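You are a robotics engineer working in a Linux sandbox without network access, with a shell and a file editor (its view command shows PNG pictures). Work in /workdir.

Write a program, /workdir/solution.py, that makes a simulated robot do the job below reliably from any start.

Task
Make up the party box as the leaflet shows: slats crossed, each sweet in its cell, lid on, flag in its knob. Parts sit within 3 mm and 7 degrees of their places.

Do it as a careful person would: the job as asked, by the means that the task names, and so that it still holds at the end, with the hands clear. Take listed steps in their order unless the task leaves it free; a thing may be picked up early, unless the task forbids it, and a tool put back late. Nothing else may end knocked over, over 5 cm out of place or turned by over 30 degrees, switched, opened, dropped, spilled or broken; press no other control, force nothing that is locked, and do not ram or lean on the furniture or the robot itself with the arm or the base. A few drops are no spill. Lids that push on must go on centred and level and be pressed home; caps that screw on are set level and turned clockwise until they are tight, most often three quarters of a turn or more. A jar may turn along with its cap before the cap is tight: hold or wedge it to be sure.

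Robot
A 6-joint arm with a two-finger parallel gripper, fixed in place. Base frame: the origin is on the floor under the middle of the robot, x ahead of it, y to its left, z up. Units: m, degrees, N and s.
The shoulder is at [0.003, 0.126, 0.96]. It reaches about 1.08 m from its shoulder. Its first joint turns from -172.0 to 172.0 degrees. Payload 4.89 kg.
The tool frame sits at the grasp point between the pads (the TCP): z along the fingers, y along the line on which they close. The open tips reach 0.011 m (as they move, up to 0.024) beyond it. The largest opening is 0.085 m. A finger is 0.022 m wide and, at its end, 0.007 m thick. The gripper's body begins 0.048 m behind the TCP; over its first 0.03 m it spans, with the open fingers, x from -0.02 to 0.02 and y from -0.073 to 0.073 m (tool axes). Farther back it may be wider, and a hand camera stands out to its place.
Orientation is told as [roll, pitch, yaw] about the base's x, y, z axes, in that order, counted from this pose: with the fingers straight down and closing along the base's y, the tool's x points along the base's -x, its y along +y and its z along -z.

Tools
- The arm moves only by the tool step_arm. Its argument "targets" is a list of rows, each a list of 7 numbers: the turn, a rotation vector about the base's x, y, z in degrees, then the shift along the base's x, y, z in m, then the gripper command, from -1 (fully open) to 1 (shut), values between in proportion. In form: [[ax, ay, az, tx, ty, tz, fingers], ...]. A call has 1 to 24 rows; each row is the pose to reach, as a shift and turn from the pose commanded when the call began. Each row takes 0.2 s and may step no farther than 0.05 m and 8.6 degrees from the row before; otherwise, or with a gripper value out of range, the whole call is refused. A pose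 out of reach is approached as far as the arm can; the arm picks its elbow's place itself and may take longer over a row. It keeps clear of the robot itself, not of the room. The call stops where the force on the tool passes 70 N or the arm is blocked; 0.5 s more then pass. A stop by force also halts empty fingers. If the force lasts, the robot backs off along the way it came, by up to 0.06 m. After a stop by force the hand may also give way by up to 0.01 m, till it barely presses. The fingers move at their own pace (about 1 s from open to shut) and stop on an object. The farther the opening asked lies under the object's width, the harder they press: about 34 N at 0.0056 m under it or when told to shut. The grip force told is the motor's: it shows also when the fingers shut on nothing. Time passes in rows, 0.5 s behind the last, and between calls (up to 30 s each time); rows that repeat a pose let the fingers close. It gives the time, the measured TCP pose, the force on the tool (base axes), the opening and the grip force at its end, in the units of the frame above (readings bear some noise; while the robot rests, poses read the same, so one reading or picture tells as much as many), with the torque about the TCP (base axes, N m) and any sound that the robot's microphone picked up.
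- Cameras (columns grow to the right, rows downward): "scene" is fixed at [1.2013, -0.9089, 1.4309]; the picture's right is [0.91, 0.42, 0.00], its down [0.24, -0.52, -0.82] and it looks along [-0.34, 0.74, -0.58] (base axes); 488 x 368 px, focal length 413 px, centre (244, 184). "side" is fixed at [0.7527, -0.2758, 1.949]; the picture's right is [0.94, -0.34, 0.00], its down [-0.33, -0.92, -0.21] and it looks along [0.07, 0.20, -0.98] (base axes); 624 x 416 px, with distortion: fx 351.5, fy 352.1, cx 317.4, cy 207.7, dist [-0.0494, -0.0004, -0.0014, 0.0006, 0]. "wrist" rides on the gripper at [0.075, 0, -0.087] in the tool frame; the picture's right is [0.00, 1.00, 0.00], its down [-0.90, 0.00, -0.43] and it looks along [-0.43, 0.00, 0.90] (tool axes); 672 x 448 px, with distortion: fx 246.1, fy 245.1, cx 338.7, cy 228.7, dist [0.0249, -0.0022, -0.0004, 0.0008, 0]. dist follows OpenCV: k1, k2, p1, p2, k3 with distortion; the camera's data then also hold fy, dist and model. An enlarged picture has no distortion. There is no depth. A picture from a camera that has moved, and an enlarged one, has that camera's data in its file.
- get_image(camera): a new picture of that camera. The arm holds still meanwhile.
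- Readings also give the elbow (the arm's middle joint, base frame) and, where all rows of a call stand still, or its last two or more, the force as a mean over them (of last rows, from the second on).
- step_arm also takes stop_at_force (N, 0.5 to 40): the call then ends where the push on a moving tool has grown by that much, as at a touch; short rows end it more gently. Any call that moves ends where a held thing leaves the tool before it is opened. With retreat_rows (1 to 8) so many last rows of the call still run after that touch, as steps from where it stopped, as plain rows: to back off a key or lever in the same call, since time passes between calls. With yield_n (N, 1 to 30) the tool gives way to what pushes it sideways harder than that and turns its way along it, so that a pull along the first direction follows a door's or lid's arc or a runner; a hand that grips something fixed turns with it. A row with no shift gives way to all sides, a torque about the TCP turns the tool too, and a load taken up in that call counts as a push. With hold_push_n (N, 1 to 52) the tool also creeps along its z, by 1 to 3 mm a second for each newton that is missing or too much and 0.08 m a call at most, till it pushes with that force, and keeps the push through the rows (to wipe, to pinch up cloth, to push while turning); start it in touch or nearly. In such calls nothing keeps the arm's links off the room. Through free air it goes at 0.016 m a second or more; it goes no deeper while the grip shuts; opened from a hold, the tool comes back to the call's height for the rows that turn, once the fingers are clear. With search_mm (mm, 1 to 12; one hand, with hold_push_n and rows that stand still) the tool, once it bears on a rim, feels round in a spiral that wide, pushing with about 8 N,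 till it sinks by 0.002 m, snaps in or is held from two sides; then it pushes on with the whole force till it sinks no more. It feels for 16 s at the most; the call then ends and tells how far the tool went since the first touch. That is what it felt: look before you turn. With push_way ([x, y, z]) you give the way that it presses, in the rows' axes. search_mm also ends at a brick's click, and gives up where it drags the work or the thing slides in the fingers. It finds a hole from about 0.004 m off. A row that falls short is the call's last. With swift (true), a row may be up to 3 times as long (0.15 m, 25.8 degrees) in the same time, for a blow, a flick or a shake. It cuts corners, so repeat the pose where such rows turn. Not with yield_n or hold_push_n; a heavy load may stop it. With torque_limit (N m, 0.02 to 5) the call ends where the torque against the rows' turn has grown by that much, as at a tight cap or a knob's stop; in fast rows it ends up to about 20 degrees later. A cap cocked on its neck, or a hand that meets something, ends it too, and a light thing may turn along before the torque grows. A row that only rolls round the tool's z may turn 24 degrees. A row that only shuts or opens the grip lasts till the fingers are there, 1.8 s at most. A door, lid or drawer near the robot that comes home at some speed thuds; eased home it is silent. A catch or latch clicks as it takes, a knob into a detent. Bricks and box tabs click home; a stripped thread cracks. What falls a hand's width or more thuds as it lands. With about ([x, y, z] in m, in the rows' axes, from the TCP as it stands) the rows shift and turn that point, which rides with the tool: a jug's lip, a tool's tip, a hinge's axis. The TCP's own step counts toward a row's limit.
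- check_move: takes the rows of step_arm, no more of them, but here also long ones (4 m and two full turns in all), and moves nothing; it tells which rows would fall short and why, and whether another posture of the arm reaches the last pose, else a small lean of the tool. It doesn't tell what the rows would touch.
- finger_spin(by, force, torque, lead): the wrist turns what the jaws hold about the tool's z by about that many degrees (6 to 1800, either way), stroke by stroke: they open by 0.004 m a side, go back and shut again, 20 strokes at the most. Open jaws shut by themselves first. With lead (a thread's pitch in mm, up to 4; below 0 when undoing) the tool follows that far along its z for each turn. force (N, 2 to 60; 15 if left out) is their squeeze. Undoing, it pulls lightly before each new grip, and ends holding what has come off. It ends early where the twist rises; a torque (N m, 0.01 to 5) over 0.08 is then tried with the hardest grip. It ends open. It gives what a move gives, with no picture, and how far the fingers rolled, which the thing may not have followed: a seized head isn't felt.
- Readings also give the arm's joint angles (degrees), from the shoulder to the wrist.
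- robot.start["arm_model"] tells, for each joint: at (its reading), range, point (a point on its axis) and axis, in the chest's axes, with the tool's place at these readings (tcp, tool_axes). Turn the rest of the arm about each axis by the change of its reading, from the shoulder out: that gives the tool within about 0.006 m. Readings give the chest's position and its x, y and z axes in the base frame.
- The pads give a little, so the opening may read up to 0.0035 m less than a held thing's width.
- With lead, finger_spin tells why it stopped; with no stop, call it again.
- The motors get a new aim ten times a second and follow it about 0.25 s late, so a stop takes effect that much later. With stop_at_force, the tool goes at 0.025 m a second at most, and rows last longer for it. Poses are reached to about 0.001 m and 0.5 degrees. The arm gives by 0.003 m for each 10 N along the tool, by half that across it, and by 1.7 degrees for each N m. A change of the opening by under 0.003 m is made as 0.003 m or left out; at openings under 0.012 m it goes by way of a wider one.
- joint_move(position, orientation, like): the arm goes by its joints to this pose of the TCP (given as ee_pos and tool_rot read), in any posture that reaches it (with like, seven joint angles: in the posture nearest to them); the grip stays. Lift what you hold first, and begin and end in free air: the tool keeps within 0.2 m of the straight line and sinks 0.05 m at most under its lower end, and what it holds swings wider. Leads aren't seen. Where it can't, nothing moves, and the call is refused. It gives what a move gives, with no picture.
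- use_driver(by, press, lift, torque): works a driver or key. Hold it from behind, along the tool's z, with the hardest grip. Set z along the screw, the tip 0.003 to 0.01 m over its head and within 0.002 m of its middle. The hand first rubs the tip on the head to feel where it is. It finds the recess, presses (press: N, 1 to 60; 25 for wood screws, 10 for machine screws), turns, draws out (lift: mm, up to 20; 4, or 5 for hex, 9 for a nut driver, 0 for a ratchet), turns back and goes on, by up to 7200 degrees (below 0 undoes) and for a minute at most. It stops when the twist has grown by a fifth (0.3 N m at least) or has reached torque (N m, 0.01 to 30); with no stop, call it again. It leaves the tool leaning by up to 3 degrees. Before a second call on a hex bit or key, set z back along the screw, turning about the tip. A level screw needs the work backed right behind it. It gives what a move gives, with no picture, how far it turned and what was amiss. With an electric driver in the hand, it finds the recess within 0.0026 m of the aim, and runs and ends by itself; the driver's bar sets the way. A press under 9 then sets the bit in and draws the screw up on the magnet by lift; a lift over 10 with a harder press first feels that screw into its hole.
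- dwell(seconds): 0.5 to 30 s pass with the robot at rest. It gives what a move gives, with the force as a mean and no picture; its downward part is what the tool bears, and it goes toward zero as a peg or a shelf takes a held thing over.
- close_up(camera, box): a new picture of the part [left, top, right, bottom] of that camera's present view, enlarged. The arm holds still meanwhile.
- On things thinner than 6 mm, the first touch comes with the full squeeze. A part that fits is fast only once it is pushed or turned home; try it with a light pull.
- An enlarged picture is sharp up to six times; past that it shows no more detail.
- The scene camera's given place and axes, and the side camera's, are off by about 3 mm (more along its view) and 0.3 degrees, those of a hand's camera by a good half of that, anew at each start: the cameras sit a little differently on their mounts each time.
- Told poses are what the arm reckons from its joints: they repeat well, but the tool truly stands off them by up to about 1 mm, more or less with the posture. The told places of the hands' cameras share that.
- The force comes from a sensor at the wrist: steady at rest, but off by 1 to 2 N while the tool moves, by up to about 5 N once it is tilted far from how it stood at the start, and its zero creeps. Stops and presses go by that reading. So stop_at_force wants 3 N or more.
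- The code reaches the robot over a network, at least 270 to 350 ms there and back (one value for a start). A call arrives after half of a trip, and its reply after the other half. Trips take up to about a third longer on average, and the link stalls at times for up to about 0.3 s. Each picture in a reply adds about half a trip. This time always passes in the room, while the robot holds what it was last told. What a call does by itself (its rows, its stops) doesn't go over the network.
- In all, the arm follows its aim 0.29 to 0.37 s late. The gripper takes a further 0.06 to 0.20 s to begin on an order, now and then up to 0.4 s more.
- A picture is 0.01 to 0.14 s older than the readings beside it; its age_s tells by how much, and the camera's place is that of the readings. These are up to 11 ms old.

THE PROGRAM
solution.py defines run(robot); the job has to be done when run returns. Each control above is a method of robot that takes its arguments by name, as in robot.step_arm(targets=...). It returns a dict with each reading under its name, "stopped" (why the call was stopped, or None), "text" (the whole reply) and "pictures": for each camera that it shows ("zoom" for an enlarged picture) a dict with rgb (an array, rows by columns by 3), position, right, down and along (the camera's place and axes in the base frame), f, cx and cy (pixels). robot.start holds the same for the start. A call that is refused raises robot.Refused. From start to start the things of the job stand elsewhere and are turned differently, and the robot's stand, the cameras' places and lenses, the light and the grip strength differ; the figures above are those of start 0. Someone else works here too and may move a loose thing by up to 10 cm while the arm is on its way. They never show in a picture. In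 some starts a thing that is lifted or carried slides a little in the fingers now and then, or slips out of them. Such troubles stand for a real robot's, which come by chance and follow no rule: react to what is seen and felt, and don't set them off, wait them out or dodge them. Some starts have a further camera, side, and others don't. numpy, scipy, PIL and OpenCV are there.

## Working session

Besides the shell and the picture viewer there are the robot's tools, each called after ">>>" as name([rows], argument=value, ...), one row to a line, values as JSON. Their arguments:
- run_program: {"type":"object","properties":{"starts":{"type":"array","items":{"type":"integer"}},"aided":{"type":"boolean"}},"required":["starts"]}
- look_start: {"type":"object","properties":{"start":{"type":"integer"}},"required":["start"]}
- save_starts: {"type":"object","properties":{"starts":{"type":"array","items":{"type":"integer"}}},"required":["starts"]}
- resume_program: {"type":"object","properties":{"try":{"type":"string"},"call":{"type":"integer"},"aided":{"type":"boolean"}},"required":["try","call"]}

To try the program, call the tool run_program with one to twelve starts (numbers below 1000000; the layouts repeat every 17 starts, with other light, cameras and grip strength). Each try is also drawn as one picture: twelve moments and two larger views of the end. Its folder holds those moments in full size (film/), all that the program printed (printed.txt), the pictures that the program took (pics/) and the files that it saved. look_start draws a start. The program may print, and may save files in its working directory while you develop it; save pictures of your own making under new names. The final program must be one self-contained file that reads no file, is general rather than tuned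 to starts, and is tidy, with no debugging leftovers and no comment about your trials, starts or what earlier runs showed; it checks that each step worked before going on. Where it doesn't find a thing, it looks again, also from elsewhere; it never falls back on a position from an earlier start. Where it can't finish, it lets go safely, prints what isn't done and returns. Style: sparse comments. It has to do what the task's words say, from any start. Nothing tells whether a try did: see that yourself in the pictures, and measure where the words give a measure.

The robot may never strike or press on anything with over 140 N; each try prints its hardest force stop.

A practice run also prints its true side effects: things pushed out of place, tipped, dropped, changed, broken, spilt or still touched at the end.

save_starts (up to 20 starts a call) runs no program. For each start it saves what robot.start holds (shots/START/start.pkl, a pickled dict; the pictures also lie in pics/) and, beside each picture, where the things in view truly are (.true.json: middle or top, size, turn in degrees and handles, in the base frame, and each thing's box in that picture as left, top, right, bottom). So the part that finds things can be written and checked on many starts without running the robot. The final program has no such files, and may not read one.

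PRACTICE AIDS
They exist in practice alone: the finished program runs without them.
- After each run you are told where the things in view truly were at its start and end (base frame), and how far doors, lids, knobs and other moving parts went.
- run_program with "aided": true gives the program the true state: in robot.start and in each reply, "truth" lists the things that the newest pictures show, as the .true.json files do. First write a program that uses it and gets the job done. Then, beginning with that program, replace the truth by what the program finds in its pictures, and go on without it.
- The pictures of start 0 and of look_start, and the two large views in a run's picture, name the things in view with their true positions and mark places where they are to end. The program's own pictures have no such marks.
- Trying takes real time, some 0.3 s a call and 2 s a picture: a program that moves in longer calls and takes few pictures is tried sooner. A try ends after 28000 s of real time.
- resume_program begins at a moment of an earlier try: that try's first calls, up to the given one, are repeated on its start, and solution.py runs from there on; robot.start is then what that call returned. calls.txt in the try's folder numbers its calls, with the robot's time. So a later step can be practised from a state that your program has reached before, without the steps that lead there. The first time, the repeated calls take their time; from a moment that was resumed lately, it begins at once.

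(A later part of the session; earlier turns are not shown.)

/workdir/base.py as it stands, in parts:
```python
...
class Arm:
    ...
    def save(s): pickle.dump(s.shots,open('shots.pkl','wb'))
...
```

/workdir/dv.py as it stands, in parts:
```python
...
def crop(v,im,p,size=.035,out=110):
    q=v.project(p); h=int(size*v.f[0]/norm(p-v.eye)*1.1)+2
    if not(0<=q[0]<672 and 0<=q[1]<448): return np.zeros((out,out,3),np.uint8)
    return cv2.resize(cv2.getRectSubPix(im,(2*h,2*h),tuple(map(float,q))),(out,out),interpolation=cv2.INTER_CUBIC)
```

```bash
cd /workdir && cat src/g_plan.py src/z_dev.py; cat tx.py; cat res.py
```

```text
# ---------------------------------------------------------------- planning

TILTS = (0, 8, -8, 16, -16, 24, -24, 32, -32, -40, -48, -56, -64)
STANDOFF, CRUISE, CLEAR, ROOMY, RIM = .05, .066, .0002, .008, .032
EASY = 3.5
FACING = {'slat': (Y, .33), 'flag': (Y, .6), 'leaflet': (turn(Y, -LEAFLET_LEAN)[:3, 0], .65)}
Grasp = namedtuple('Grasp', 'cost tool grip width opening')
Goal = namedtuple('Goal', 'cost T seat')
Plan = namedtuple('Plan', 'cost thing grasp goal')


def room(world, tools, width, skip=(), load=None):
    """For each tool pose, the narrowest gap between the robot, with its load (thing, grip), and the world."""
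    reached, centres, radii = links(tools)
    lowest = (centres[..., 2] - radii).min(1)
    gap = np.where(reached & (lowest > world.board.p[2] + .01), .02, -1)
    things = world.around(*skip)
    middles = [apply(thing.T, thing.middle) for thing in things]
    for thing, middle in zip(things, middles):
        near = (gap > -1) & (lowest < middle[2] + thing.radius)
        if near.any():
            gap[near] = np.minimum(gap[near], (thing.distance(centres[near], .1) - radii).min(1) - .012)
    for mover, grip in [(Thing('gripper', np.eye(4), gripper(round(width, 3))), np.eye(4))] + ([load] if load else []):
        live = np.flatnonzero(gap > -.01)
        poses, shape = tools[live] @ grip, Thing(mover.kind, np.eye(4), mover.parts)
        beads = spread(poses, shape.beads)
        gap[live[(beads[..., 2] - world.floor(beads)).min(1) < CLEAR]] = -1
        for thing, middle in zip(things, middles):
            near = shape.distance(spread(inv(poses), middle[None]), 0)[:, 0] < thing.radius + .02
            if near.any():
                apart = np.minimum(thing.distance(beads[near]).min(1),
                                   shape.distance(spread(inv(poses[near]) @ thing.T, thing.corners)).min(1))
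                gap[live[near]] = np.minimum(gap[live[near]], apart - .005 * (thing.kind == 'leaflet'))
    return gap


def access(world, tools, width, skip=(), load=None):
    """Room at these tool poses and on the ways in and out of them."""
    gap = room(world, tools, width, skip, load)
    for way in (tools @ shift(0, 0, -STANDOFF), shift(0, 0, STANDOFF) @ tools, tools @ shift(0, 0, -.02), shift(0, 0, .02) @ tools):
        live = gap > CLEAR
        if live.any():
            gap[live] = np.minimum(gap[live], room(world, way[live], width, skip))
    return gap


def squeeze(gap):
    """The cost of so little room."""
    return np.where(gap > CLEAR, np.interp(gap, (0, .002, ROOMY), (8, 2, 0)), np.inf)


def lowest(T, parts):
    return min(apply(T, part.points)[:, 2].min() for part in parts)


def route(world, start, end, width, load=None):
    """The corners of a clear way: up, across and down, with detours if need be."""
    a, b = split(start), split(end)
    height = max(a[2], b[2], 0 if load or norm((b - a)[:2]) < .1 else world.table + .15)
    for attempt in range(500):
        doubt = max(attempt - 4, 0) / 500
        corners = np.array([a, (a + b) / 2, b])
        if doubt:
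            corners[:, :2] += RNG.normal(size=(3, 2)) * [[.01 + .1 * doubt], [.06], [.01 + .1 * doubt]]
            corners[:, 2] += np.sqrt(RNG.random(3)) * (height + .04 + .2 * doubt * RNG.random() - corners[:, 2])
            corners[1, 3:] = a[3:] + (b - a)[3:] * RNG.random(3)
        else:
            corners[:, 2] = height + .015 * attempt
        corners = [join(x) for x in corners]
        tools = glide([start, *corners, end], .015, 5)
        tools = tools[np.argmax(links(tools[:5])[0]):]
        near = [norm(tools[:, :3, 3] - T[:3, 3], axis=1) + .1 * norm(tools[:, :3, 0] - T[:3, 0], axis=1) for T in (start, end)]
        margin = np.minimum(.3 * np.minimum(near[0] - .02, near[1]), .011)
        if links(tools)[0].all() and all((room(world, tools[part], width, load[:1] if load else (), load) > margin[part]).all()
                                         for part in (np.s_[::4], np.s_[:])):
            return corners
    raise Setback('no clear way for the arm')


def holds(thing):
    """Ways to hold the thing: cost, the tool at the point to be gripped, depth past it, width, the thing once gripped."""
    T, kind = thing.T, thing.kind
    if kind in CELLS:
        frame = at(turn(Z, heading(T[:3, 2])), apply(T, -.003 * Z))
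        for yaw, tilt, depth in product(range(0, 360, 5), range(-64, 37, 4), (.007, .005)):
            askew = abs(np.sin(np.radians(yaw)) * np.sin(np.radians(thing.tilt)))
            yield abs(tilt) / 10 + 4 * askew + 1500 * (.007 - depth), frame @ hand(yaw, tilt), depth, .037, T
    elif kind == 'slat':
        for roll, yaw, tilt, along in product((0, 180), (0, 180), TILTS[:7], (0, .011, -.011)):
            lean = (T @ turn(X, roll))[2, 1:3]
            for back in {0, np.clip(np.degrees(np.arctan2(*lean)), -25, 25).round()} if lean[1] > .5 else ():
                for depth in (0, -.003):
                    yield (abs(tilt) / 10 + 200 * abs(along) - 600 * depth + .02 * abs(back),
                           T @ turn(X, roll - back) @ shift(along) @ hand(yaw, tilt), depth, .003, T @ turn(X, -back))
        for roll, yaw, tilt, along, depth in product(both(90), (0, 180), TILTS[:5], np.arange(-3, 4) * .02, (.006, .0035, .001)):
            lean = (T @ turn(X, roll))[2, 1:3]
            for back in {0, 5 * round(np.degrees(np.arctan2(*lean)) / 5)} if lean[1] > .5 else ():
                rise, width = np.abs(turn(X, back)[2, 1:3] * .024)
                yield (8 + abs(tilt) / 4 + 60 * abs(along) - 200 * depth + abs(back) / 10,
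                       T @ turn(X, roll - back) @ shift(along) @ hand(yaw, tilt),
                       depth + rise / 2 - .011 * abs(np.sin(np.radians(tilt))), round(width + rise / 8, 3), T)
    elif kind == 'flag':
        for yaw, tilt in product((0, 180), range(-88, 89, 8)):
            yield abs(tilt) / 10, T @ shift(0, 0, .066) @ hand(yaw, tilt), 0, .004, T
        for yaw, tilt, (aside, depth) in product(both(90), range(-130, 131, 10), ((0, .012), (0, .001), (.009, .0007), (-.009, .0007))):
            yield (5 + abs(tilt) / 30 + 3 * (depth < .01) + 100 * abs(aside),
                   T @ shift(0, 0, .083) @ hand(yaw, tilt) @ shift(aside), depth, .038, T)
    elif kind == 'lid':
        for yaw, tilt, depth in product(range(0, 360, 15), TILTS[:9], (.017, .013)):
            yield abs(tilt) / 10 - 200 * depth, T @ shift(0, 0, .0675) @ hand(yaw, tilt), depth, .024, T
    else:
        for yaw in both(90):
            yield 0, T @ shift(*LEAFLET_TOP) @ turn(Y, -LEAFLET_LEAN) @ hand(yaw), .025, .003, T


def cell_holds(world, sweet):
    """Ways to pinch a sweet that has sunk into a cell, given as by holds."""
    points = apply(sweet.T, np.vstack([part.scatter(1500)[0] for part in sweet.parts]))
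    middle = at(level(world.one('box').T), (*world.cell(sweet)[:2], sweet.p[2]))
    for yaw, tilt, depth in product(range(0, 360, 15), TILTS[:9], (0, -.002, -.004, -.006)):
        frame = middle @ hand(yaw, tilt)
        x, y, z = apply(inv(frame), points).T
        y = y[(abs(x) < .011) & (z < depth + .002)]
        offset = (y.min() + y.max()) / 2
        for pushed in (0, offset):
            yield (3 + abs(tilt) / 10 - 300 * depth + 200 * abs(pushed), frame @ shift(0, offset - pushed), depth,
                   round(np.ptp(y), 3), shift(*-pushed * frame[:3, 1]) @ sweet.T)


def grasps(world, thing):
    """The grasps for which there is room, roughly the best first."""
    sunk = world.cell(thing) is not None
    spare = .004 if sunk else .037 if thing.kind == 'leaflet' else .015
    options = [(cost + RNG.uniform(0, .3) + 2.5 * sum(norm((frame - tool)[:3, :3]) < .6 for tool in world.missed),
                frame @ shift(0, 0, depth - fingertip(width)), width, T)
               for cost, frame, depth, width, T in (cell_holds(world, thing) if sunk else holds(thing))]
    reached = links(np.array([option[1] for option in options]))[0]
    options = sorted(compress(options, reached), key=lambda option: option[0])
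    options = options[::len(options) // 1300 + 1]
    alone = copy(world)
    alone.things, alone.fixed = [thing], []
    for k in range(0, len(options), 60):
        for width in {option[2] for option in options[k:k + 60]}:
            batch = [option for option in options[k:k + 60] if option[2] == width]
            tools = np.array([option[1] for option in batch])
            gaps = access(world, tools, width + spare, [thing])
            live = gaps > CLEAR
            if live.any():
                live[live] = np.minimum(room(world, tools[live], width, [thing]),
                                        room(alone, tools[live], width + spare) + .005 * (thing.kind == 'leaflet')) > CLEAR
            for (cost, tool, _, T), gap in compress(zip(batch, gaps), live):
                yield Grasp(cost + squeeze(gap), tool, inv(tool) @ T, width, width + spare)


def above_cells(world, tool, width, gap):
    """The tool raised, if need be, till its fingers are this gap above the box's rim."""
    return shift(0, 0, max(world.one('box').p[2] + RIM + gap - lowest(tool, gripper(round(width, 3))), 0)) @ tool


def seat_goals(world, thing, seats, grasp):
    goals = []
    for number in seats:
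        seat = world.seat(number)
        if thing.kind in CELLS:
            if abs(grasp.grip[1, 2]) < .07:
                for yaw in range(0, 360, 90):
                    tool = seat @ turn(Z, yaw - heading(grasp.grip[1, :3])) @ inv(grasp.grip)
                    goals.append(Goal(0, above_cells(world, tool, grasp.width, .003) @ grasp.grip, number))
        elif thing.kind != 'slat' or grasp.width < .01:
            goals += [Goal(0, seat @ turn(Z, yaw), number) for yaw in range(0, 360, SYMMETRY[thing.kind])]
    return goals


def free_spots(world, thing):
    """Places on the board with room around them and within easy reach, with their costs."""
    spots = apply(world.board.T, np.array(list(product(np.arange(-.13, .131, .02), np.arange(-.4, .401, .02), [0]))))
    free = np.min([t.distance(spots + .005 * Z, .1) + .03 * (t.kind == 'rack') for t in world.around(thing)], axis=0)
    costs = 60 * np.maximum(.055 + thing.radius - free, 0) + 10 * abs(norm((spots - BASE)[:, :2], axis=1) - .75) + 2 * norm(spots - thing.p, axis=1)
    costs += RNG.uniform(0, .5, len(spots)) + 100 * (free < .035) + 100 * (norm(spots - thing.p, axis=1) < .03)
    return [(costs[k], spots[k]) for k in np.argsort(costs)[:40] if costs[k] < 100]


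def parking_goals(thing, attitudes, spots):
    goals = []
    for (cost, R), yaw in product(attitudes, range(0, 360, 20)):
        T = at(turn(Z, yaw) @ R, (0, 0, 0))
        T = shift(0, 0, .001 - lowest(T, thing.parts)) @ T
        goals += [Goal(cost + price + 2 * abs(T[0, 2]), shift(*spot) @ T, None) for price, spot in spots]
    return goals


def upright_goals(thing, spots, notches_up, grasp):
    """Ways to set the thing down so that it can be taken straight to its seat next."""
    if thing.kind in CELLS:
        attitudes = [(tilt, hand(0, tilt) @ grasp.grip) for tilt in TILTS]
        attitudes = [(abs(tilt) / 20 + angle(R[:3, 2], Z) / 6, R) for tilt, R in attitudes if angle(R[:3, 2], Z) < 21]
        return parking_goals(thing, attitudes, spots)
    if thing.kind == 'slat' and grasp.width > .01:
        lean = shift(-.0024, 0, .0162) @ turn(Y, 40) @ turn(X, 0 if notches_up else 180)
        return [Goal(cost, edge @ lean @ turn(Z, yaw), None) for cost, edge in spots for yaw in both(90)]
    return []


def pushes(edge):
    """The open hand where it has pushed a slat that leans on this edge of the board nearly upright."""
    return np.array([edge @ shift(-.0172, 0, .0007 + fingertip(.06)) @ hand(yaw) for yaw in (0, 180)])


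def leaning_sites(world, thing):
    """Frames on the table at the board's edges, x pointing into the board, where a slat can be stood up."""
    edges = [world.board.T @ turn(Z, yaw) @ shift(-depth, along, -.012)
             for yaw, depth, length in ((0, .165, .44), (90, .44, .165), (180, .165, .44), (270, .44, .165))
             for along in np.arange(.06 - length, length - .059, .03)]
    sites = []
    for edge in edges:
        takes = np.array([edge @ shift(-.001, 0, .0135 + fingertip(.003)) @ hand(yaw) for yaw in both(90)])
        cost = sum(squeeze(access(world, tools, width, [thing])).min() for tools, width in ((pushes(edge), .06), (takes, .018)))
        if cost < np.inf:
            sites.append((cost + 3 * norm(edge[:3, 3] - thing.p) + RNG.uniform(0, .5), edge))
    return sites


def leaning_edge(world, slat):
    """The frame, as by leaning_sites, of the edge against which the slat leans too far to be gripped by its faces."""
    up = slat.T[:3, 2] * np.sign(slat.T[2, 2])
    if 24 < angle(up, Z) < 62 and abs(slat.T[2, 0]) < .06 and slat.p[2] < world.board.p[2] + .002:
        inward = unit(up * (1, 1, 0))
        corner = slat.p + (up * (world.board.p[2] - slat.p[2]) + .0015 * inward) / up[2]
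        if world.board.distance(corner[None] + .006 * (inward - Z))[0] < 0:
            return at(turn(Z, heading(inward)), corner - .012 * Z)


def best_plan(world, thing, goals_for, now):
    """The cheapest of the first few pairs of grasp and goal for which there is room."""
    plans, failures = [], 0
    for grasp in grasps(world, thing):
        goals = sorted(goals_for(grasp), key=lambda goal: goal.cost)
        if not goals:
            continue
        tools = np.array([goal.T for goal in goals]) @ inv(grasp.grip)
        reached = np.flatnonzero(links(tools)[0])[:400]
        for k in range(0, len(reached), 40):
            batch = reached[k:k + 40]
            load = (thing, grasp.grip) if goals[0].seat is None else None
            costs = squeeze(access(world, tools[batch], grasp.width + .003, [thing], load))
            yaw = split(grasp.tool)[5]
            costs += [goals[i].cost + (abs(split(tools[i])[5] - yaw) + abs(split(now)[5] - yaw)) / 200 for i in batch]
            if costs.min() < np.inf:
                plans.append(Plan(grasp.cost + costs.min(), thing, grasp, goals[batch[np.argmin(costs)]]))
                break
            failures += len(batch)
        easy = len(plans) >= 6 and (len(goals) > 40 or min(plan.cost for plan in plans) < EASY)
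        if easy or len(plans) >= 24 or failures > 8000:
            break
    return min(plans, key=lambda plan: plan.cost, default=None)


def nudges(world, sweet, width):
    """Tool poses in which the closing fingertips push the sweet's top to the centre of its cell."""
    cell = world.cell(sweet)
    point = (*cell[:2], world.one('box').p[2] + RIM + .0008)
    tools = np.array([at(hand(heading(sweet.p - cell) + yaw, tilt), point) @ shift(0, 0, -fingertip(width))
                      for tilt in TILTS[:7] for yaw in both(90)])
    return np.array([above_cells(world, tool, width, .0008) for tool in tools])


def drags(world, thing):
    """A tool pose with the shut fingertips on top of the thing, and a shift that brings it into freer or nearer space."""
    points, options = apply(thing.T, thing.beads), []
    others = world.around(thing) + [world.board] * int(world.floor(thing.p) < world.board.p[2])
    spots = apply(thing.T, thing.middle + (thing.high - thing.low) * RNG.uniform(-.35, .35, (200, 3)))
    for spot, course, yaw, tilt in zip(spots, *RNG.uniform(0, 360, (2, 200)), RNG.choice(TILTS[:9], 200)):
        top = points[norm((points - spot)[:, :2], axis=1) < .013, 2].max(initial=0)
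        tool = at(hand(yaw, tilt), (*spot[:2], top + .011 * abs(np.sin(np.radians(tilt))))) @ shift(0, 0, -fingertip(0))
        move = (.04 if world.cell(thing) is None else .008) * turn(Z, course)[:3, 0]
        free = min(t.distance(points + k * move, .03).min() + .012 * (2 - k) for t in others for k in (.5, 1))
        remote = 30 * norm(spot + move - world.board.p) + 60 * max(norm((spot + move - BASE)[:2]), .8)
        options.append((abs(tilt) / 20 - 150 * min(free, .035) + remote, tool, shift(*move)))
    for _, tool, move in sorted(options, key=lambda option: option[0]):
        if (access(world, np.array([tool, move @ tool]), 0, [thing]) > CLEAR).all():
            return tool, move
    raise Setback(f'no way to move the {thing.kind}')


def viewpoint(world, things, now, views):
    """A tool pose from which the camera sees the things from close by, and from the side opposite these views."""
    point = np.mean([apply(thing.T, thing.middle) for thing in things], axis=0)
    distance = .1 if len(things) > 1 else .3 if things[0].kind == 'leaflet' else min(.06 + things[0].radius / 2, .11)
    options = list(product(range(0, 360, 30), (0, 15, -15, 30, -30, -45), (0, .04, .09, .15)))
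    tools = np.array([at(level(world.board.T) @ hand(yaw, tilt), point) @ shift(0, 0, -distance - more) for yaw, tilt, more in options])
    costs = np.array([abs(tilt) / 20 + 25 * more + abs(split(T)[5] - split(now)[5]) / 150 for (_, tilt, more), T in zip(options, tools)])
    sight = unit(spread(tools, MOUNT[None, :3, 3])[:, 0] - point)
    for thing in things:
        normal, needed = FACING.get(thing.kind, (Z, 0))
        costs += 20 * np.maximum(needed - abs(sight @ thing.T[:3, :3] @ normal), 0)
    for view in views:
        other = unit(view.eye - point)
        costs += np.maximum(35 - angle(sight, other), 0) / 5 + 3 * norm((sight + other)[:, :2], axis=1)
    for k in np.argsort(costs + RNG.uniform(0, .2, len(costs))):
        if room(world, tools[k:k + 1], WIDEST)[0] > .01:
            return tools[k]
    raise Setback('it cannot be seen from close by')




# ---- dev harness
import pickle, time, traceback
np.set_printoptions(precision=4, suppress=True, linewidth=200)
class D: t0=time.process_time(); truth=None; calls=0; time=0; recs=[]; job=None; lines=[]
def log(*a):
    D.lines.append(f'[{D.calls}] '+' '.join(str(x) for x in a)); open('log.txt','w').write('\n'.join(D.lines)+'\n')
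OFF={'lid':.0335,'flag':.0425,'box':.016,'leaflet':.133}
def err(t):
    T=D.truth['things'] if isinstance(D.truth,dict) else D.truth or []
    c=[o for o in T if t.kind in o['name'] and 'yaw' in o]
    if not c: return f'{t.kind[:5]} m{t.match:.2f}'
    p=apply(t.T,np.array([0,0,OFF.get(t.kind,0)])); o=min(c,key=lambda o:norm(p-o['centre']))
    yaw=f" y{wrap(heading(t.T[:3,0])-o['yaw'],SYMMETRY.get(t.kind,90)):.1f}" if t.kind not in CELLS else ''
    return f"{t.kind[:5]} e{','.join('%.1f'%x for x in (p-o['centre'])*1000)}{yaw} t{t.tilt:.0f}/{o.get('tilt',0)} m{t.match:.2f}"
class Proxy:
    def __init__(s,r): s.r=r; s.start=r.start; s.Refused=r.Refused
    def __getattr__(s,n):
        def f(**k):
            r=getattr(s.r,n)(**k); D.calls+=1
            if r.get('truth') and r.get('pictures'): D.truth=r['truth']
            if r.get('stopped') and 'changed by' not in r['stopped']: log('STOP',r['stopped'][:60])
            D.last=r; D.time=r.get('time_s',D.time)
            if r.get('ft_force') and norm(r['ft_force'])>9: log('FORCE',r['ft_force'],r['ee_pos'])
            return r
        return f
def state():
    J=D.job; W=J.world; A=J.arm
    return dict(call=D.calls,T=A.T,width=A.width,mount=A.mount,truth=D.truth,board=W and W.board.T,done=W and set(W.done),home=J.home,
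        things=W and [(t.kind,t.T,t.notches) for t in W.things],fixed=W and [(t.kind,t.T,t.corners) for t in W.fixed],load=A.load and W.things.index(A.load),grip=A.grip)
def hook(cls,name,after=None,before=None):
    f=getattr(cls,name)
    def g(s,*a,**k):
        if before: before(s,*a)
        try: r=f(s,*a,**k)
        except Setback as e:
            if not hasattr(e,'told'): e.told=1; log('SETBACK in',name,e,[err(x) for x in a if isinstance(x,Thing)])
            raise
        if after: after(s,r,*a)
        return r
    setattr(cls,name,g)
def tag(p):
    sg=lambda T:np.degrees(np.arcsin(-T[2,0])); put=p.goal.T@inv(p.grasp.grip)
    return f"== {p.thing.kind} {p.thing.p.round(3)} T{p.thing.tilt:.0f} -> {p.goal.seat} {p.goal.T[:3,3].round(3)} yaw {split(p.grasp.tool)[5]:.0f},{split(put)[5]:.0f} tilt {sg(p.grasp.tool):.0f},{sg(put):.0f} w{p.grasp.width} c{p.cost:.1f} t={D.time:.0f}"
def toff(J,t,k):
    T=D.truth['things'] if isinstance(D.truth,dict) else D.truth or []
    b=[o for o in T if 'box' in o['name'] and 'yaw' in o]; c=[o for o in T if t.kind in o['name'] and 'yaw' in o]
    if not b or not c: return ''
    p=apply(t.T,np.array([0,0,OFF.get(t.kind,0)])); o=min(c,key=lambda o:norm(p-o['centre']))
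    S=at(turn(Z,wrap(b[0]['yaw'],90)),b[0]['centre'])@shift(0,0,-.016)@SEATS[k][1]@shift(0,0,OFF.get(t.kind,0))
    return ' TRUE '+','.join('%.1f'%x for x in (o['centre']-S[:3,3])*1000)
def offs(J,t):
    W=J.world; k=min((k for k in range(15) if SEATS[k][0]==t.kind),key=lambda k:norm(W.seat(k)[:3,3]-t.p)); return f"{err(t)} off{k}:"+','.join('%.1f'%x for x in (t.p-W.seat(k)[:3,3])*1000)+toff(J,t,k)
hook(Arm,'view',lambda s,r,*a:D.recs.append(state()))
hook(Job,'carry_out',before=lambda s,p:log(tag(p)))
hook(Job,'inspect',lambda s,r,t:t in s.world.boxed() or log(' insp',err(t),f'n{t.notches:.1f}' if t.kind=='slat' else ''))
hook(Job,'centre',before=lambda s,t:log('== centre',t.kind))
hook(Job,'inspect_box',lambda s,r,ts:log(' box',err(s.world.one('box')),*[offs(s,t) for t in ts]))
hook(Job,'straighten',before=lambda s,t:log('== straighten T%.1f'%t.tilt))
hook(Job,'plant',lambda s,r,t:log(' plant',r,D.last['ft_force']))
hook(Job,'grip',lambda s,r,t,g:log(' pick',err(t),'w',s.arm.width,D.last['grip_force']))
def pre(s,*a): D.g=s.arm.grip
hook(Job,'sight',lambda s,r,seat:log(' sight',err(s.arm.load),'d',((s.arm.grip-D.g)[:3,3]*1000).round(1),'%.1f'%np.degrees(cv2.Rodrigues((s.arm.grip@inv(D.g))[:3,:3])[0][1,0]),err(s.world.one('lid' if seat==FLAG else 'box'))),pre)
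hook(Job,'lift',lambda s,r:s.arm.load.kind==SOFT and log(' lift',s.arm.width,s.arm.force))
hook(Arm,'fingers',lambda s,r,w:s.force>1.5 and log(' fing %.4f'%w,s.width,s.force))
hook(Job,'lower',lambda s,r,*a:log(' lower %.1f'%(r*1000),D.last['ft_force']))
hook(World,'survey',lambda s,r,v:log('survey',len(s.things),' | '.join(f'{t.kind[:4]} {t.match:.2f}'+(f' T{t.tilt:.0f}' if 8<t.tilt<172 else '') for t in s.things)))
hook(Job,'calibrate',lambda s,r:log('calib',((s.arm.mount-MOUNT)[:3,3]*1000).round(1),'board z %.4f'%s.world.board.p[2],err(s.world.one('box'))))
for n in ('survey','advance','travel'): hook(Job,n)
class Abort(Exception): pass
def print(*a): 
    if 'Starting' not in a[0]: __builtins__['print'](*a) if isinstance(__builtins__,dict) else __builtins__.print(*a)
def bo(s):
    D.backs=getattr(D,'backs',0)+1
    pickle.dump(D.recs,open('recs.pkl','wb'))
    if D.backs>MAXBACK: raise Abort()
MAXBACK=14
DROP={}
_travel=Job.travel
def travel2(s,tool,*a):
    A=s.arm
    if not hasattr(D,'rng'): D.rng=np.random.default_rng(int(sum(p['rgb'].sum() for k,p in s.robot.start['pictures'].items() if k=='scene'))+SALT)
    if A.load and D.fresh:
        D.fresh=False
        if D.rng.random()<DROP.get(A.load.kind,DROP.get('sweet',0) if A.load.kind in CELLS else 0):
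            c=route(s.world,A.aim,tool,A.width,(A.load,A.grip)); P=glide([A.aim,*c,tool],.02,7); k=D.rng.integers(len(P))
            A.move(*P[:k+1]); log('INJECT drop',A.load.kind,A.T[:3,3].round(3)); A.fingers(A.width+.012)
    return _travel(s,tool,*a)
Job.travel=travel2; SALT=0; D.fresh=False
hook(Job,'carry_out',before=lambda s,p:setattr(D,'fresh',True))
hook(Job,'prop_up',before=lambda s,t:log('== prop',err(t)))
hook(Job,'drag',before=lambda s,t:log('== drag',err(t)))
hook(Job,'back_off',before=bo)
_init=Job.__init__
def init(s,r): D.job=s; _init(s,r)
Job.__init__=init
_run=run
def run(robot):
    try: _run(Proxy(robot))
    except Exception: log(traceback.format_exc())
    log('END',sorted(D.job.world.done),'t',D.time,'cpu %.0f'%(time.process_time()-D.t0)); pickle.dump(D.recs,open('recs.pkl','wb'))
def tell(k,T):
    A=D.job.arm; F=D.last['ft_force']; A.view()
    TT=D.truth['things'] if isinstance(D.truth,dict) else D.truth
    log(k,((A.T-T)[:3,3]*1000).round(1),F,'want',(T@A.grip)[:3,3].round(4),[(o['name'][-4:],o['centre'],o['yaw'],o.get('tilt')) for o in TT if 'box' in o['name'] or 'slat' in o['name'] and o['centre'][1]<0 and o['centre'][0]<.93])
def toe(s,tool):
    A=s.arm; slat = tool @ A.grip; ways=[]
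    for t in (-tool[:3, 0], tool[:3, 0]):
        frame = at(turn(Z, heading(slat[:3, 0] * np.sign(slat[:3, 0] @ t))), slat[:3, 3])
        ways.append(np.array([frame @ shift(x, 0, z) @ turn(Y, pitch) @ inv(frame) @ tool for x, z, pitch in (
            (-.003, .036, 4), (-.003, .028, 4), (.002, .028, 4), (.002, .028, 4), (.0015, .022, 0), (.001, .015, 0), (.001, 0, 0))]))
    way = max(ways, key=lambda way: links(way)[0].sum())
    for rep in range(3):
        if rep==0:
            for k,T in enumerate(way[:-1]):
                if k!=3: A.move(T,step=.004); tell(k,T)
        else:
            A.move(*way[:-1],step=.004); tell('all',way[-2])
        r=s.lower(way[-1],8,.004); tell('low',way[-1])
        A.move(s.raised(tool),step=.004); s.sight(1); tool=s.world.seat(1)@at(inv(s.world.seat(1))@slat,(0,0,0))@inv(A.grip)
    raise Abort()
Job.toe_in=toe
# res.py RUN CALL [extra.py]: builds solution.py that starts with the world recorded at/before that call
import sys,pickle,base64,glob
run,call=sys.argv[1],int(sys.argv[2])
R=[r for r in pickle.load(open(f'/workdir/runs/{run}/recs.pkl','rb')) if r['call']<=call][-1]
print('state of call',R['call'])
src=''.join(open(f).read() for f in sorted(glob.glob('/workdir/src/*.py')))
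src+=f'''
import base64
R0=pickle.loads(base64.b64decode({base64.b64encode(pickle.dumps(R))!r}))
_init2=Job.__init__
def init2(s,r):
    _init2(s,r); W=s.world=World(Thing('board',R0['board'])); W.done=set(R0['done']); s.home=R0['home']; s.arm.mount=R0['mount']; s.surveys=1; s.reviewed=13 in W.done
    for k,T,n in R0['things']: t=Thing(k,T); t.notches=n; t.match=.7; W.things.append(t)
    W.fixed=[Thing(k,T,[Part(c,'yellow')] if k=='cloth' else None) for k,T,c in R0['fixed']]
    D.truth=R0['truth']; D.calls={call}
Job.__init__=init2
_survey=Job.survey
def survey2(s):
    if getattr(s,'once',0): return _survey(s)
    s.once=1
Job.survey=survey2
'''
for f in sys.argv[3:]: src+=open(f).read()
open('/workdir/solution.py','w').write(src)
```

```bash
cd /workdir && ls runs | tail -12; cat runs/054*/log.txt | cut -c1-260 | tail -30; cat lg.sh tl.sh
```

```text
049_start35
049_start36
049_start39
049_start40
049_start46
049_start47
050_start36
051_start47
052_start36
052_start47
053_start47
054_start47
    ~~~~~~~~^^
  File "solution.py", line 1734, in work
    if not self.advance():
           ~~~~~~~~~~~~^^
  File "solution.py", line 1799, in g
    try: r=f(s,*a,**k)
           ~^^^^^^^^^^
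  File "solution.py", line 1724, in advance
    self.carry_out(plan)
    ~~~~~~~~~~~~~~^^^^^^
  File "solution.py", line 1799, in g
    try: r=f(s,*a,**k)
           ~^^^^^^^^^^
  File "solution.py", line 1799, in g
    try: r=f(s,*a,**k)
           ~^^^^^^^^^^
  File "solution.py", line 1621, in carry_out
    self.seat(plan)
    ~~~~~~~~~^^^^^^
  File "solution.py", line 1535, in seat
    if not self.insert(tool, plan.grasp.width):
           ~~~~~~~~~~~^^^^^^^^^^^^^^^^^^^^^^^^
  File "solution.py", line 1519, in insert
    return self.lower(self.toe_in(tool), 8, .004) < .006
                      ~~~~~~~~~~~^^^^^^
  File "solution.py", line 1900, in toe
    raise Abort()
<run_path>.Abort

[168] END [0] t 444.2 cpu 41
#!/bin/bash
# compact log: lg.sh RUN [pattern to drop] [width]
grep -v "^  \|^Trace\|^$\|^During\|run_path" /workdir/runs/$1/log.txt | grep -v "${2:-fing\|lower\|plant\|pick\|sight\|\]  box\|insp .* t0/0\|insp slat e[^t]*\(t180/180 \)\?m}" | sed 's/ t0\/0//g; s/box box/box/; s/ off\([0-9]*\):0.0,0.0,0.0 TRUE[^ ]* [^ ]*/ S\1/g; s/ tilt -*0,-*0//; s/ w0.0[0-9]* c/ c/; s/ t=[0-9]*//' | sed '/survey/{s/ | [a-z]* 0.[6-9][0-9]\( |\|$\)/\1/g;s/ | [a-z]* 0.[6-9][0-9]\( |\|$\)/\1/g;s/ | [a-z]* 0.[6-9][0-9]\( |\|$\)/\1/g}' | cut -c1-${3:-170}
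#!/bin/bash
# torture log
/workdir/lg.sh $1 | grep -v '\] survey 17\|insp \|Traceback' | sed 's/SETBACK in/SB/; s/ \[.\([a-z]*\) e/ [e/' | cut -c1-${2:-110}
```

```bash
cd /workdir && grep -v "^  " runs/054*/log.txt | cut -c1-260 | head -48
```

```text
[73]  insp slat e-0.1,0.4,0.6 y0.1 t0/0 m0.88 n3.5
[73] == slat [0.86  0.255 0.765] T0 -> 1 [ 0.897 -0.08   0.77 ] yaw 0,-90 tilt 0,0 w0.003 c0.9 t=230
[78]  fing 0.0000 0.0028 38.6
[78]  pick slat e-0.1,0.4,0.6 y0.1 t0/0 m0.88 w 0.0028 38.6
[81]  sight slat e0.3,0.2,1.8 y0.3 t1/0 m0.88 d [-0.7  0.   1.5] -0.5 box e0.2,1.2,0.9 y0.1 t0/0 m0.70
[84] 0 [ 0.2 -0.1 -0. ] [-0.5, 0.1, 0.3] want [ 0.8972 -0.0768  0.8064] [('slat', [0.898, -0.076, 0.804], 90.0, 5), (' box', [0.925, -0.081, 0.768], 90.0, 0)]
[86] 1 [ 0.4 -0.2  0.4] [-0.3, 0.0, 0.6] want [ 0.8972 -0.0768  0.7984] [('slat', [0.898, -0.076, 0.797], 90.0, 5), (' box', [0.925, -0.081, 0.768], 90.0, 0)]
[88] 2 [-0.2  0.6 -0. ] [0.6, 1.9, 0.3] want [ 0.8972 -0.0818  0.7984] [('slat', [0.897, -0.081, 0.796], 90.0, 5), (' box', [0.925, -0.084, 0.768], 90.0, 0)]
[90] 4 [ 0.6 -1.   2.4] [-0.1, 1.5, 4.6] want [ 0.8972 -0.0813  0.7924] [('slat', [0.898, -0.081, 0.793], 90.0, 2), (' box', [0.924, -0.085, 0.768], 90.0, 0)]
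[92] 5 [ 0.2 -1.3  0.6] [-0.7, -3.4, 5.7] want [ 0.8972 -0.0808  0.7854] [('slat', [0.897, -0.081, 0.784], 90.0, 8), (' box', [0.924, -0.085, 0.768], 90.0, 0)]
[93]  lower 13.9 [0.4, -0.6, 1.7]
[94] low [-0.5 -0.5 13.9] [0.4, -0.6, 1.7] want [ 0.8972 -0.0808  0.7704] [('slat', [0.897, -0.08, 0.783], 90.0, 9), (' box', [0.925, -0.085, 0.768], 90.0, 0)]
[96]  sight slat e-0.2,-0.9,3.6 y0.6 t0/10 m0.88 d [ 1.   0.  -2.2] 0.3 box e0.2,5.2,0.9 y0.1 t0/0 m0.70
[98] all [-0.2  0.5  0.1] [-0.7, 0.3, 0.8] want [ 0.8972 -0.0798  0.7876] [('slat', [0.897, -0.079, 0.784], 90.0, 10), (' box', [0.925, -0.085, 0.768], 90.0, 0)]
[99]  lower 14.2 [-0.2, -0.4, 0.4]
[100] low [ 0.   0.6 14.2] [-0.2, -0.4, 0.4] want [ 0.8972 -0.0798  0.7726] [('slat', [0.897, -0.079, 0.783], 90.0, 9), (' box', [0.925, -0.085, 0.768], 90.0, 0)]
[102] SETBACK in sight the box has moved []
[104]  sight slat e-0.3,0.1,4.8 y-0.2 t1/9 m0.88 d [ 0.1 -0.  -0.5] 1.1 box m0.70
[105]  lower 3.2 [-0.6, 0.6, 1.4]
[123] survey 17 leaf 0.51 | box 0.70 | lid 0.51 | flag 0.65 | slat 0.80 | slat 0.79 | slat 0.77 | slat 0.73 | choc 0.70 | choc 0.65 | choc 0.64 T110 | choc 0.61 | coco 0.68 | coco 0.63 | stra 0.72 | fudg 0.54 | fudg 0.44
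[128]  box box e-0.4,0.5,0.8 y0.6 t0/0 m0.70 slat e-0.4,-0.2,0.3 y0.6 t0/0 m0.86 off0:0.0,0.0,0.0 TRUE -0.0,1.0,0.5
[133]  insp slat e-1.0,0.1,1.4 y0.0 t0/0 m0.85 n1.7
[133] == slat [0.86  0.255 0.765] T0 -> 1 [ 0.897 -0.085  0.77 ] yaw 0,-89 tilt -0,0 w0.003 c1.3 t=383
[138]  fing 0.0000 0.0028 39.0
[138]  pick slat e-1.0,0.1,1.4 y0.0 t0/0 m0.85 w 0.0028 39.0
[141]  sight slat e-0.1,-0.7,0.5 y-0.3 t0/0 m0.85 d [-0.9 -0.   0.7] -0.3 box e-0.4,0.5,0.8 y0.6 t0/0 m0.70
[144] 0 [-0.  -0.1 -0.5] [-0.4, -0.7, 0.0] want [ 0.8966 -0.0818  0.8063] [('slat', [0.896, -0.081, 0.806], 91.0, 4), (' box', [0.925, -0.085, 0.768], 90.0, 0)]
[146] 1 [-0.2  0.2 -0.1] [-0.3, -1.0, -0.1] want [ 0.8966 -0.0818  0.7983] [('slat', [0.896, -0.081, 0.798], 91.0, 4), (' box', [0.925, -0.085, 0.768], 90.0, 0)]
[148] 2 [-0.2  0.1  0. ] [-0.5, 0.1, 0.1] want [ 0.8966 -0.0868  0.7983] [('slat', [0.896, -0.086, 0.798], 91.0, 4), (' box', [0.925, -0.085, 0.768], 90.0, 0)]
[150] 4 [-0.4 -0.1  0.6] [-0.4, -0.3, 0.5] want [ 0.8966 -0.0863  0.7923] [('slat', [0.896, -0.086, 0.792], 91.0, 0), (' box', [0.924, -0.085, 0.768], 91.0, 0)]
[152] 5 [ 0.3 -0.1  0. ] [-0.8, -0.7, -0.4] want [ 0.8966 -0.0858  0.7853] [('slat', [0.897, -0.086, 0.785], 91.0, 0), (' box', [0.925, -0.085, 0.768], 91.0, 0)]
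[153]  lower 0.3 [-0.7, 0.1, 0.6]
[154] low [ 0.3 -0.3  0.3] [-0.7, 0.1, 0.6] want [ 0.8966 -0.0858  0.7703] [('slat', [0.897, -0.086, 0.77], 91.0, 0), (' box', [0.925, -0.085, 0.768], 91.0, 0)]
[156]  sight slat e-0.2,-0.1,-1.4 y-0.4 t0/1 m0.85 d [0.2 0.  1.3] -0.4 box e-0.4,0.5,0.8 y-0.4 t0/0 m0.70
[158] all [-0.7  0.2  0. ] [-0.8, -0.4, 0.2] want [ 0.8966 -0.0856  0.784 ] [('slat', [0.896, -0.086, 0.785], 91.0, 0), (' box', [0.925, -0.085, 0.768], 91.0, 0)]
[159]  lower 0.2 [-0.5, -0.4, 0.6]
[160] low [ 0.6 -0.   0.2] [-0.5, -0.4, 0.6] want [ 0.8966 -0.0856  0.769 ] [('slat', [0.897, -0.085, 0.77], 91.0, 0), (' box', [0.925, -0.085, 0.768], 91.0, 0)]
[162]  sight slat e0.3,-0.8,-1.0 y-0.4 t1/1 m0.85 d [-0.3  0.   0.4] -0.5 box e-0.4,0.5,0.8 y0.6 t0/0 m0.70
[164] all [-0.5 -0.1 -0.5] [-0.6, -1.5, -0.6] want [ 0.8966 -0.0858  0.7836] [('slat', [0.896, -0.085, 0.784], 91.0, 0), (' box', [0.925, -0.085, 0.768], 91.0, 0)]
[165]  lower 0.2 [-0.2, -0.3, 0.7]
[166] low [-0.2 -0.1  0.2] [-0.2, -0.3, 0.7] want [ 0.8966 -0.0858  0.7686] [('slat', [0.897, -0.086, 0.77], 91.0, 0), (' box', [0.925, -0.085, 0.768], 91.0, 0)]
[168]  sight slat e0.1,-0.4,-0.4 y-0.3 t0/1 m0.85 d [ 0.1 -0.  -0.3] -0.6 box e-0.4,0.5,0.8 y-0.4 t0/0 m0.70
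[168] Traceback (most recent call last):
<run_path>.Abort

[168] END [0] t 444.2 cpu 41
```

```bash
cd /workdir && ls runs/054_start47/pics | head -60 | tr '\n' ' '; ls v | tr '\n' ' '
```

```text
089_wrist.json 089_wrist.png 091_wrist.json 091_wrist.png 095_wrist.json 095_wrist.png 097_wrist.json 097_wrist.png 104_wrist.json 104_wrist.png 108_wrist.json 108_wrist.png 110_wrist.json 110_wrist.png 112_wrist.json 112_wrist.png 114_wrist.json 114_wrist.png 116_wrist.json 116_wrist.png 118_wrist.json 118_wrist.png 121_wrist.json 121_wrist.png 123_wrist.json 123_wrist.png 125_wrist.json 125_wrist.png 127_wrist.json 127_wrist.png 130_wrist.json 130_wrist.png 136_wrist.json 136_wrist.png 139_wrist.json 139_wrist.png 141_wrist.json 141_wrist.png 143_wrist.json 143_wrist.png 145_wrist.json 145_wrist.png 149_wrist.json 149_wrist.png 151_wrist.json 151_wrist.png 154_wrist.json 154_wrist.png 157_wrist.json 157_wrist.png 159_wrist.json 159_wrist.png 163_wrist.json 163_wrist.png 165_wrist.json 165_wrist.png 172_wrist.json 172_wrist.png 175_wrist.json 175_wrist.png a.png b.png c.png colours.pkl l10.png l20.png m1.png m2.png o.txt o2.txt scenes0.png scenes1.png scenes2.png 
```

```bash
cd /workdir && python -c "
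from PIL import Image
d='runs/054_start47/pics/'
ims=[Image.open(d+n+'_wrist.png') for n in ('091','095','097','104')]
W=Image.new('RGB',(1344,896))
for k,i in enumerate(ims): W.paste(i,(672*(k%2),448*(k//2)))
W.save('v/a.png')
"
```

```text
(no output)
```

View /workdir/v/a.png

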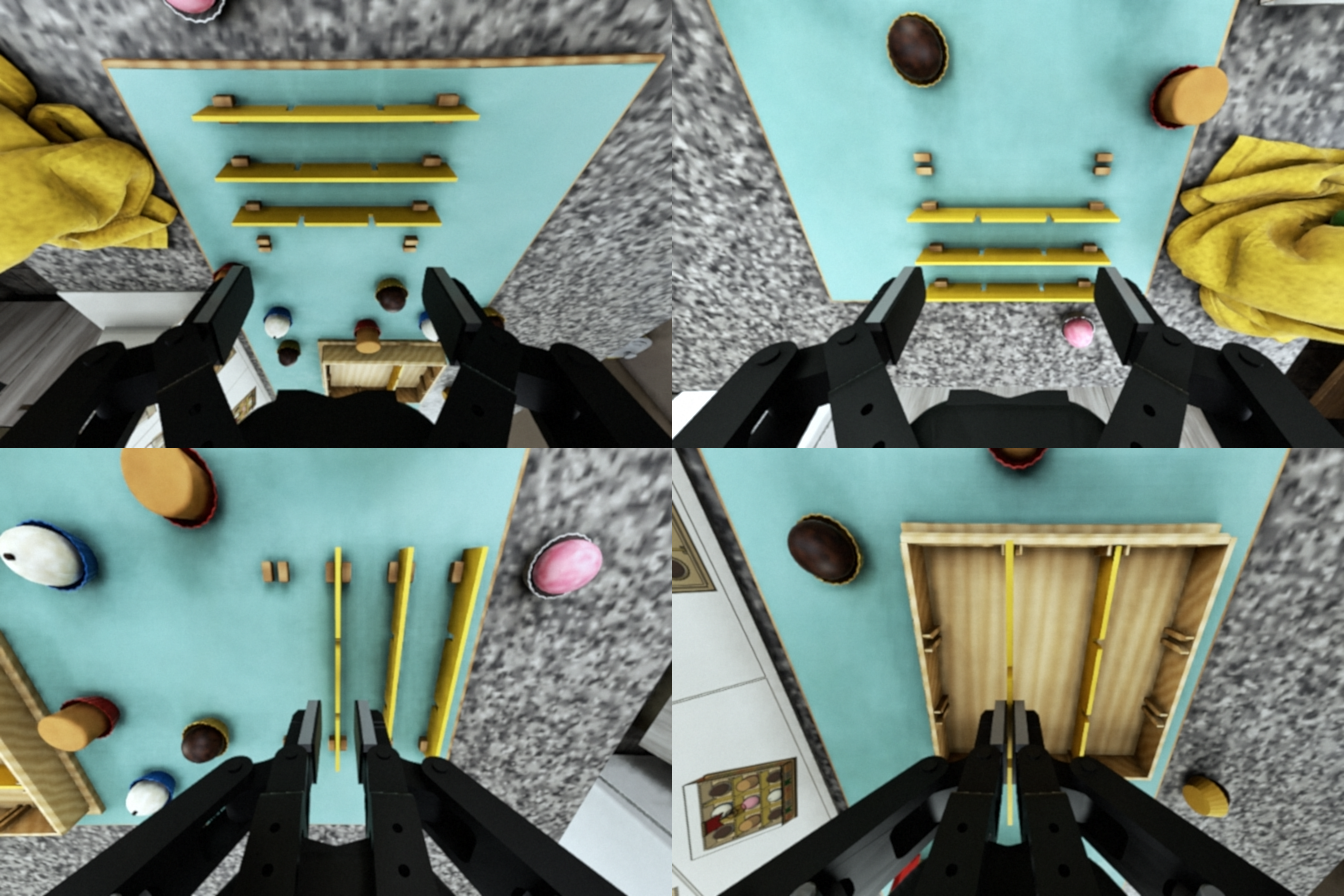

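```bash
cd /workdir && python -c "
from PIL import Image
d='runs/054_start47/pics/'
ns=('108','110','112','114','116','118')
W=Image.new('RGB',(1500,900))
for k,n in enumerate(ns): W.paste(Image.open(d+n+'_wrist.png').crop((290,0,390,90)).resize((500,450),Image.BICUBIC),(500*(k%3),450*(k//3)))
W.save('v/a.png')
"
```

```text
(no output)
```

View /workdir/v/a.png

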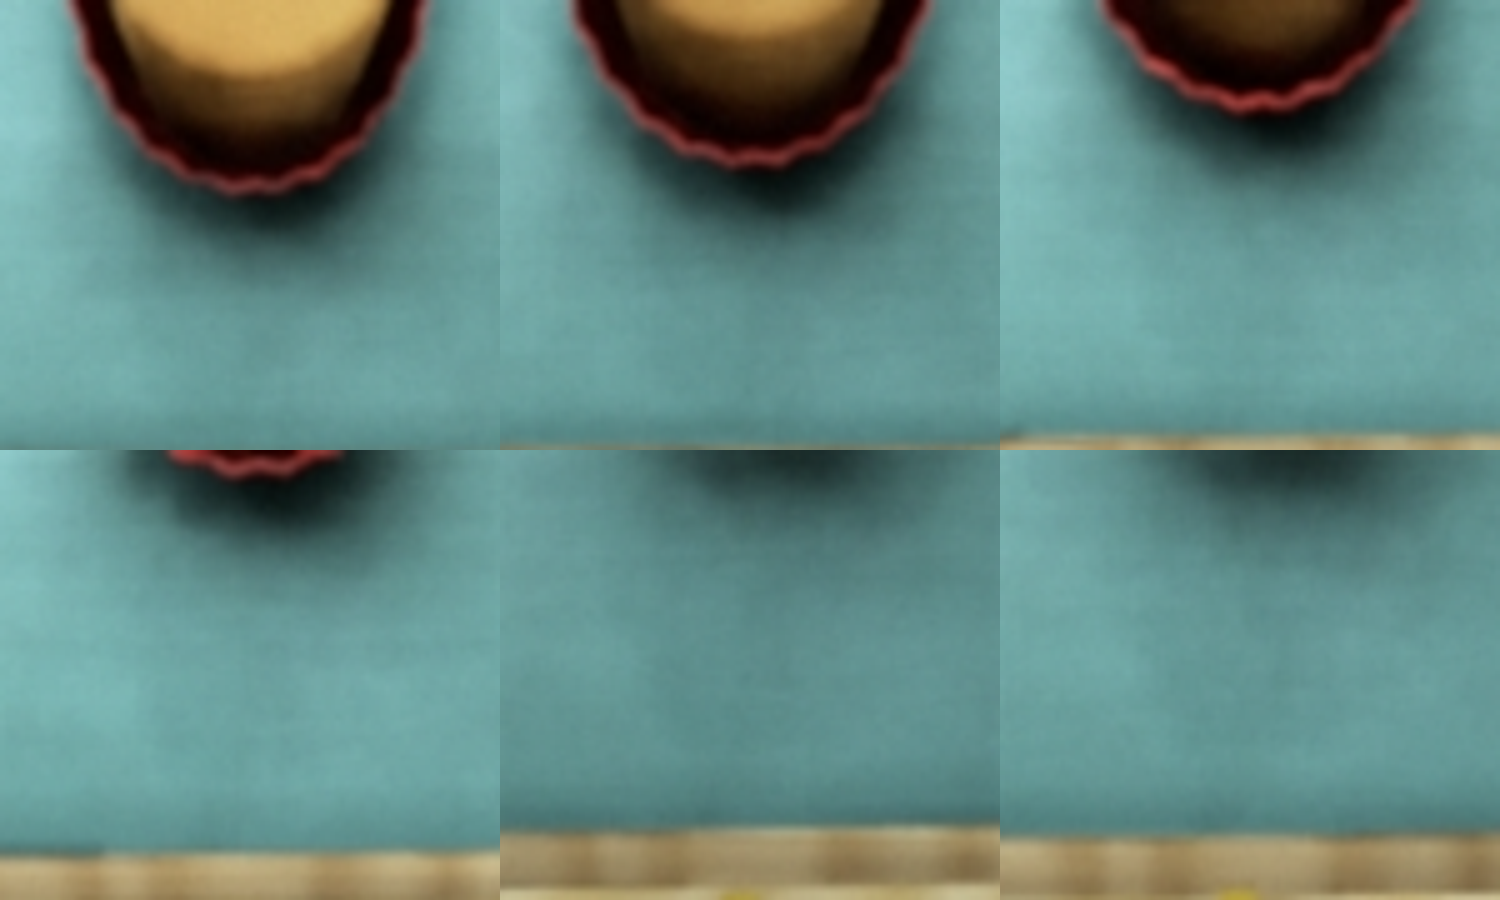

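```bash
cd /workdir && python -c "
from PIL import Image
d='runs/054_start47/pics/'
ns=('108','110','112','114','116','118')
W=Image.new('RGB',(1350,800))
for k,n in enumerate(ns): W.paste(Image.open(d+n+'_wrist.png').crop((160,70,520,390)).resize((450,400),Image.BICUBIC),(450*(k%3),400*(k//3)))
W.save('v/a.png')
W=Image.new('RGB',(1350,600))
for k,n in enumerate(ns): W.paste(Image.open(d+n+'_wrist.png').crop((300,80,375,130)).resize((450,300),Image.BICUBIC),(450*(k%3),300*(k//3)))
W.save('v/b.png')
"
```

```text
(no output)
```

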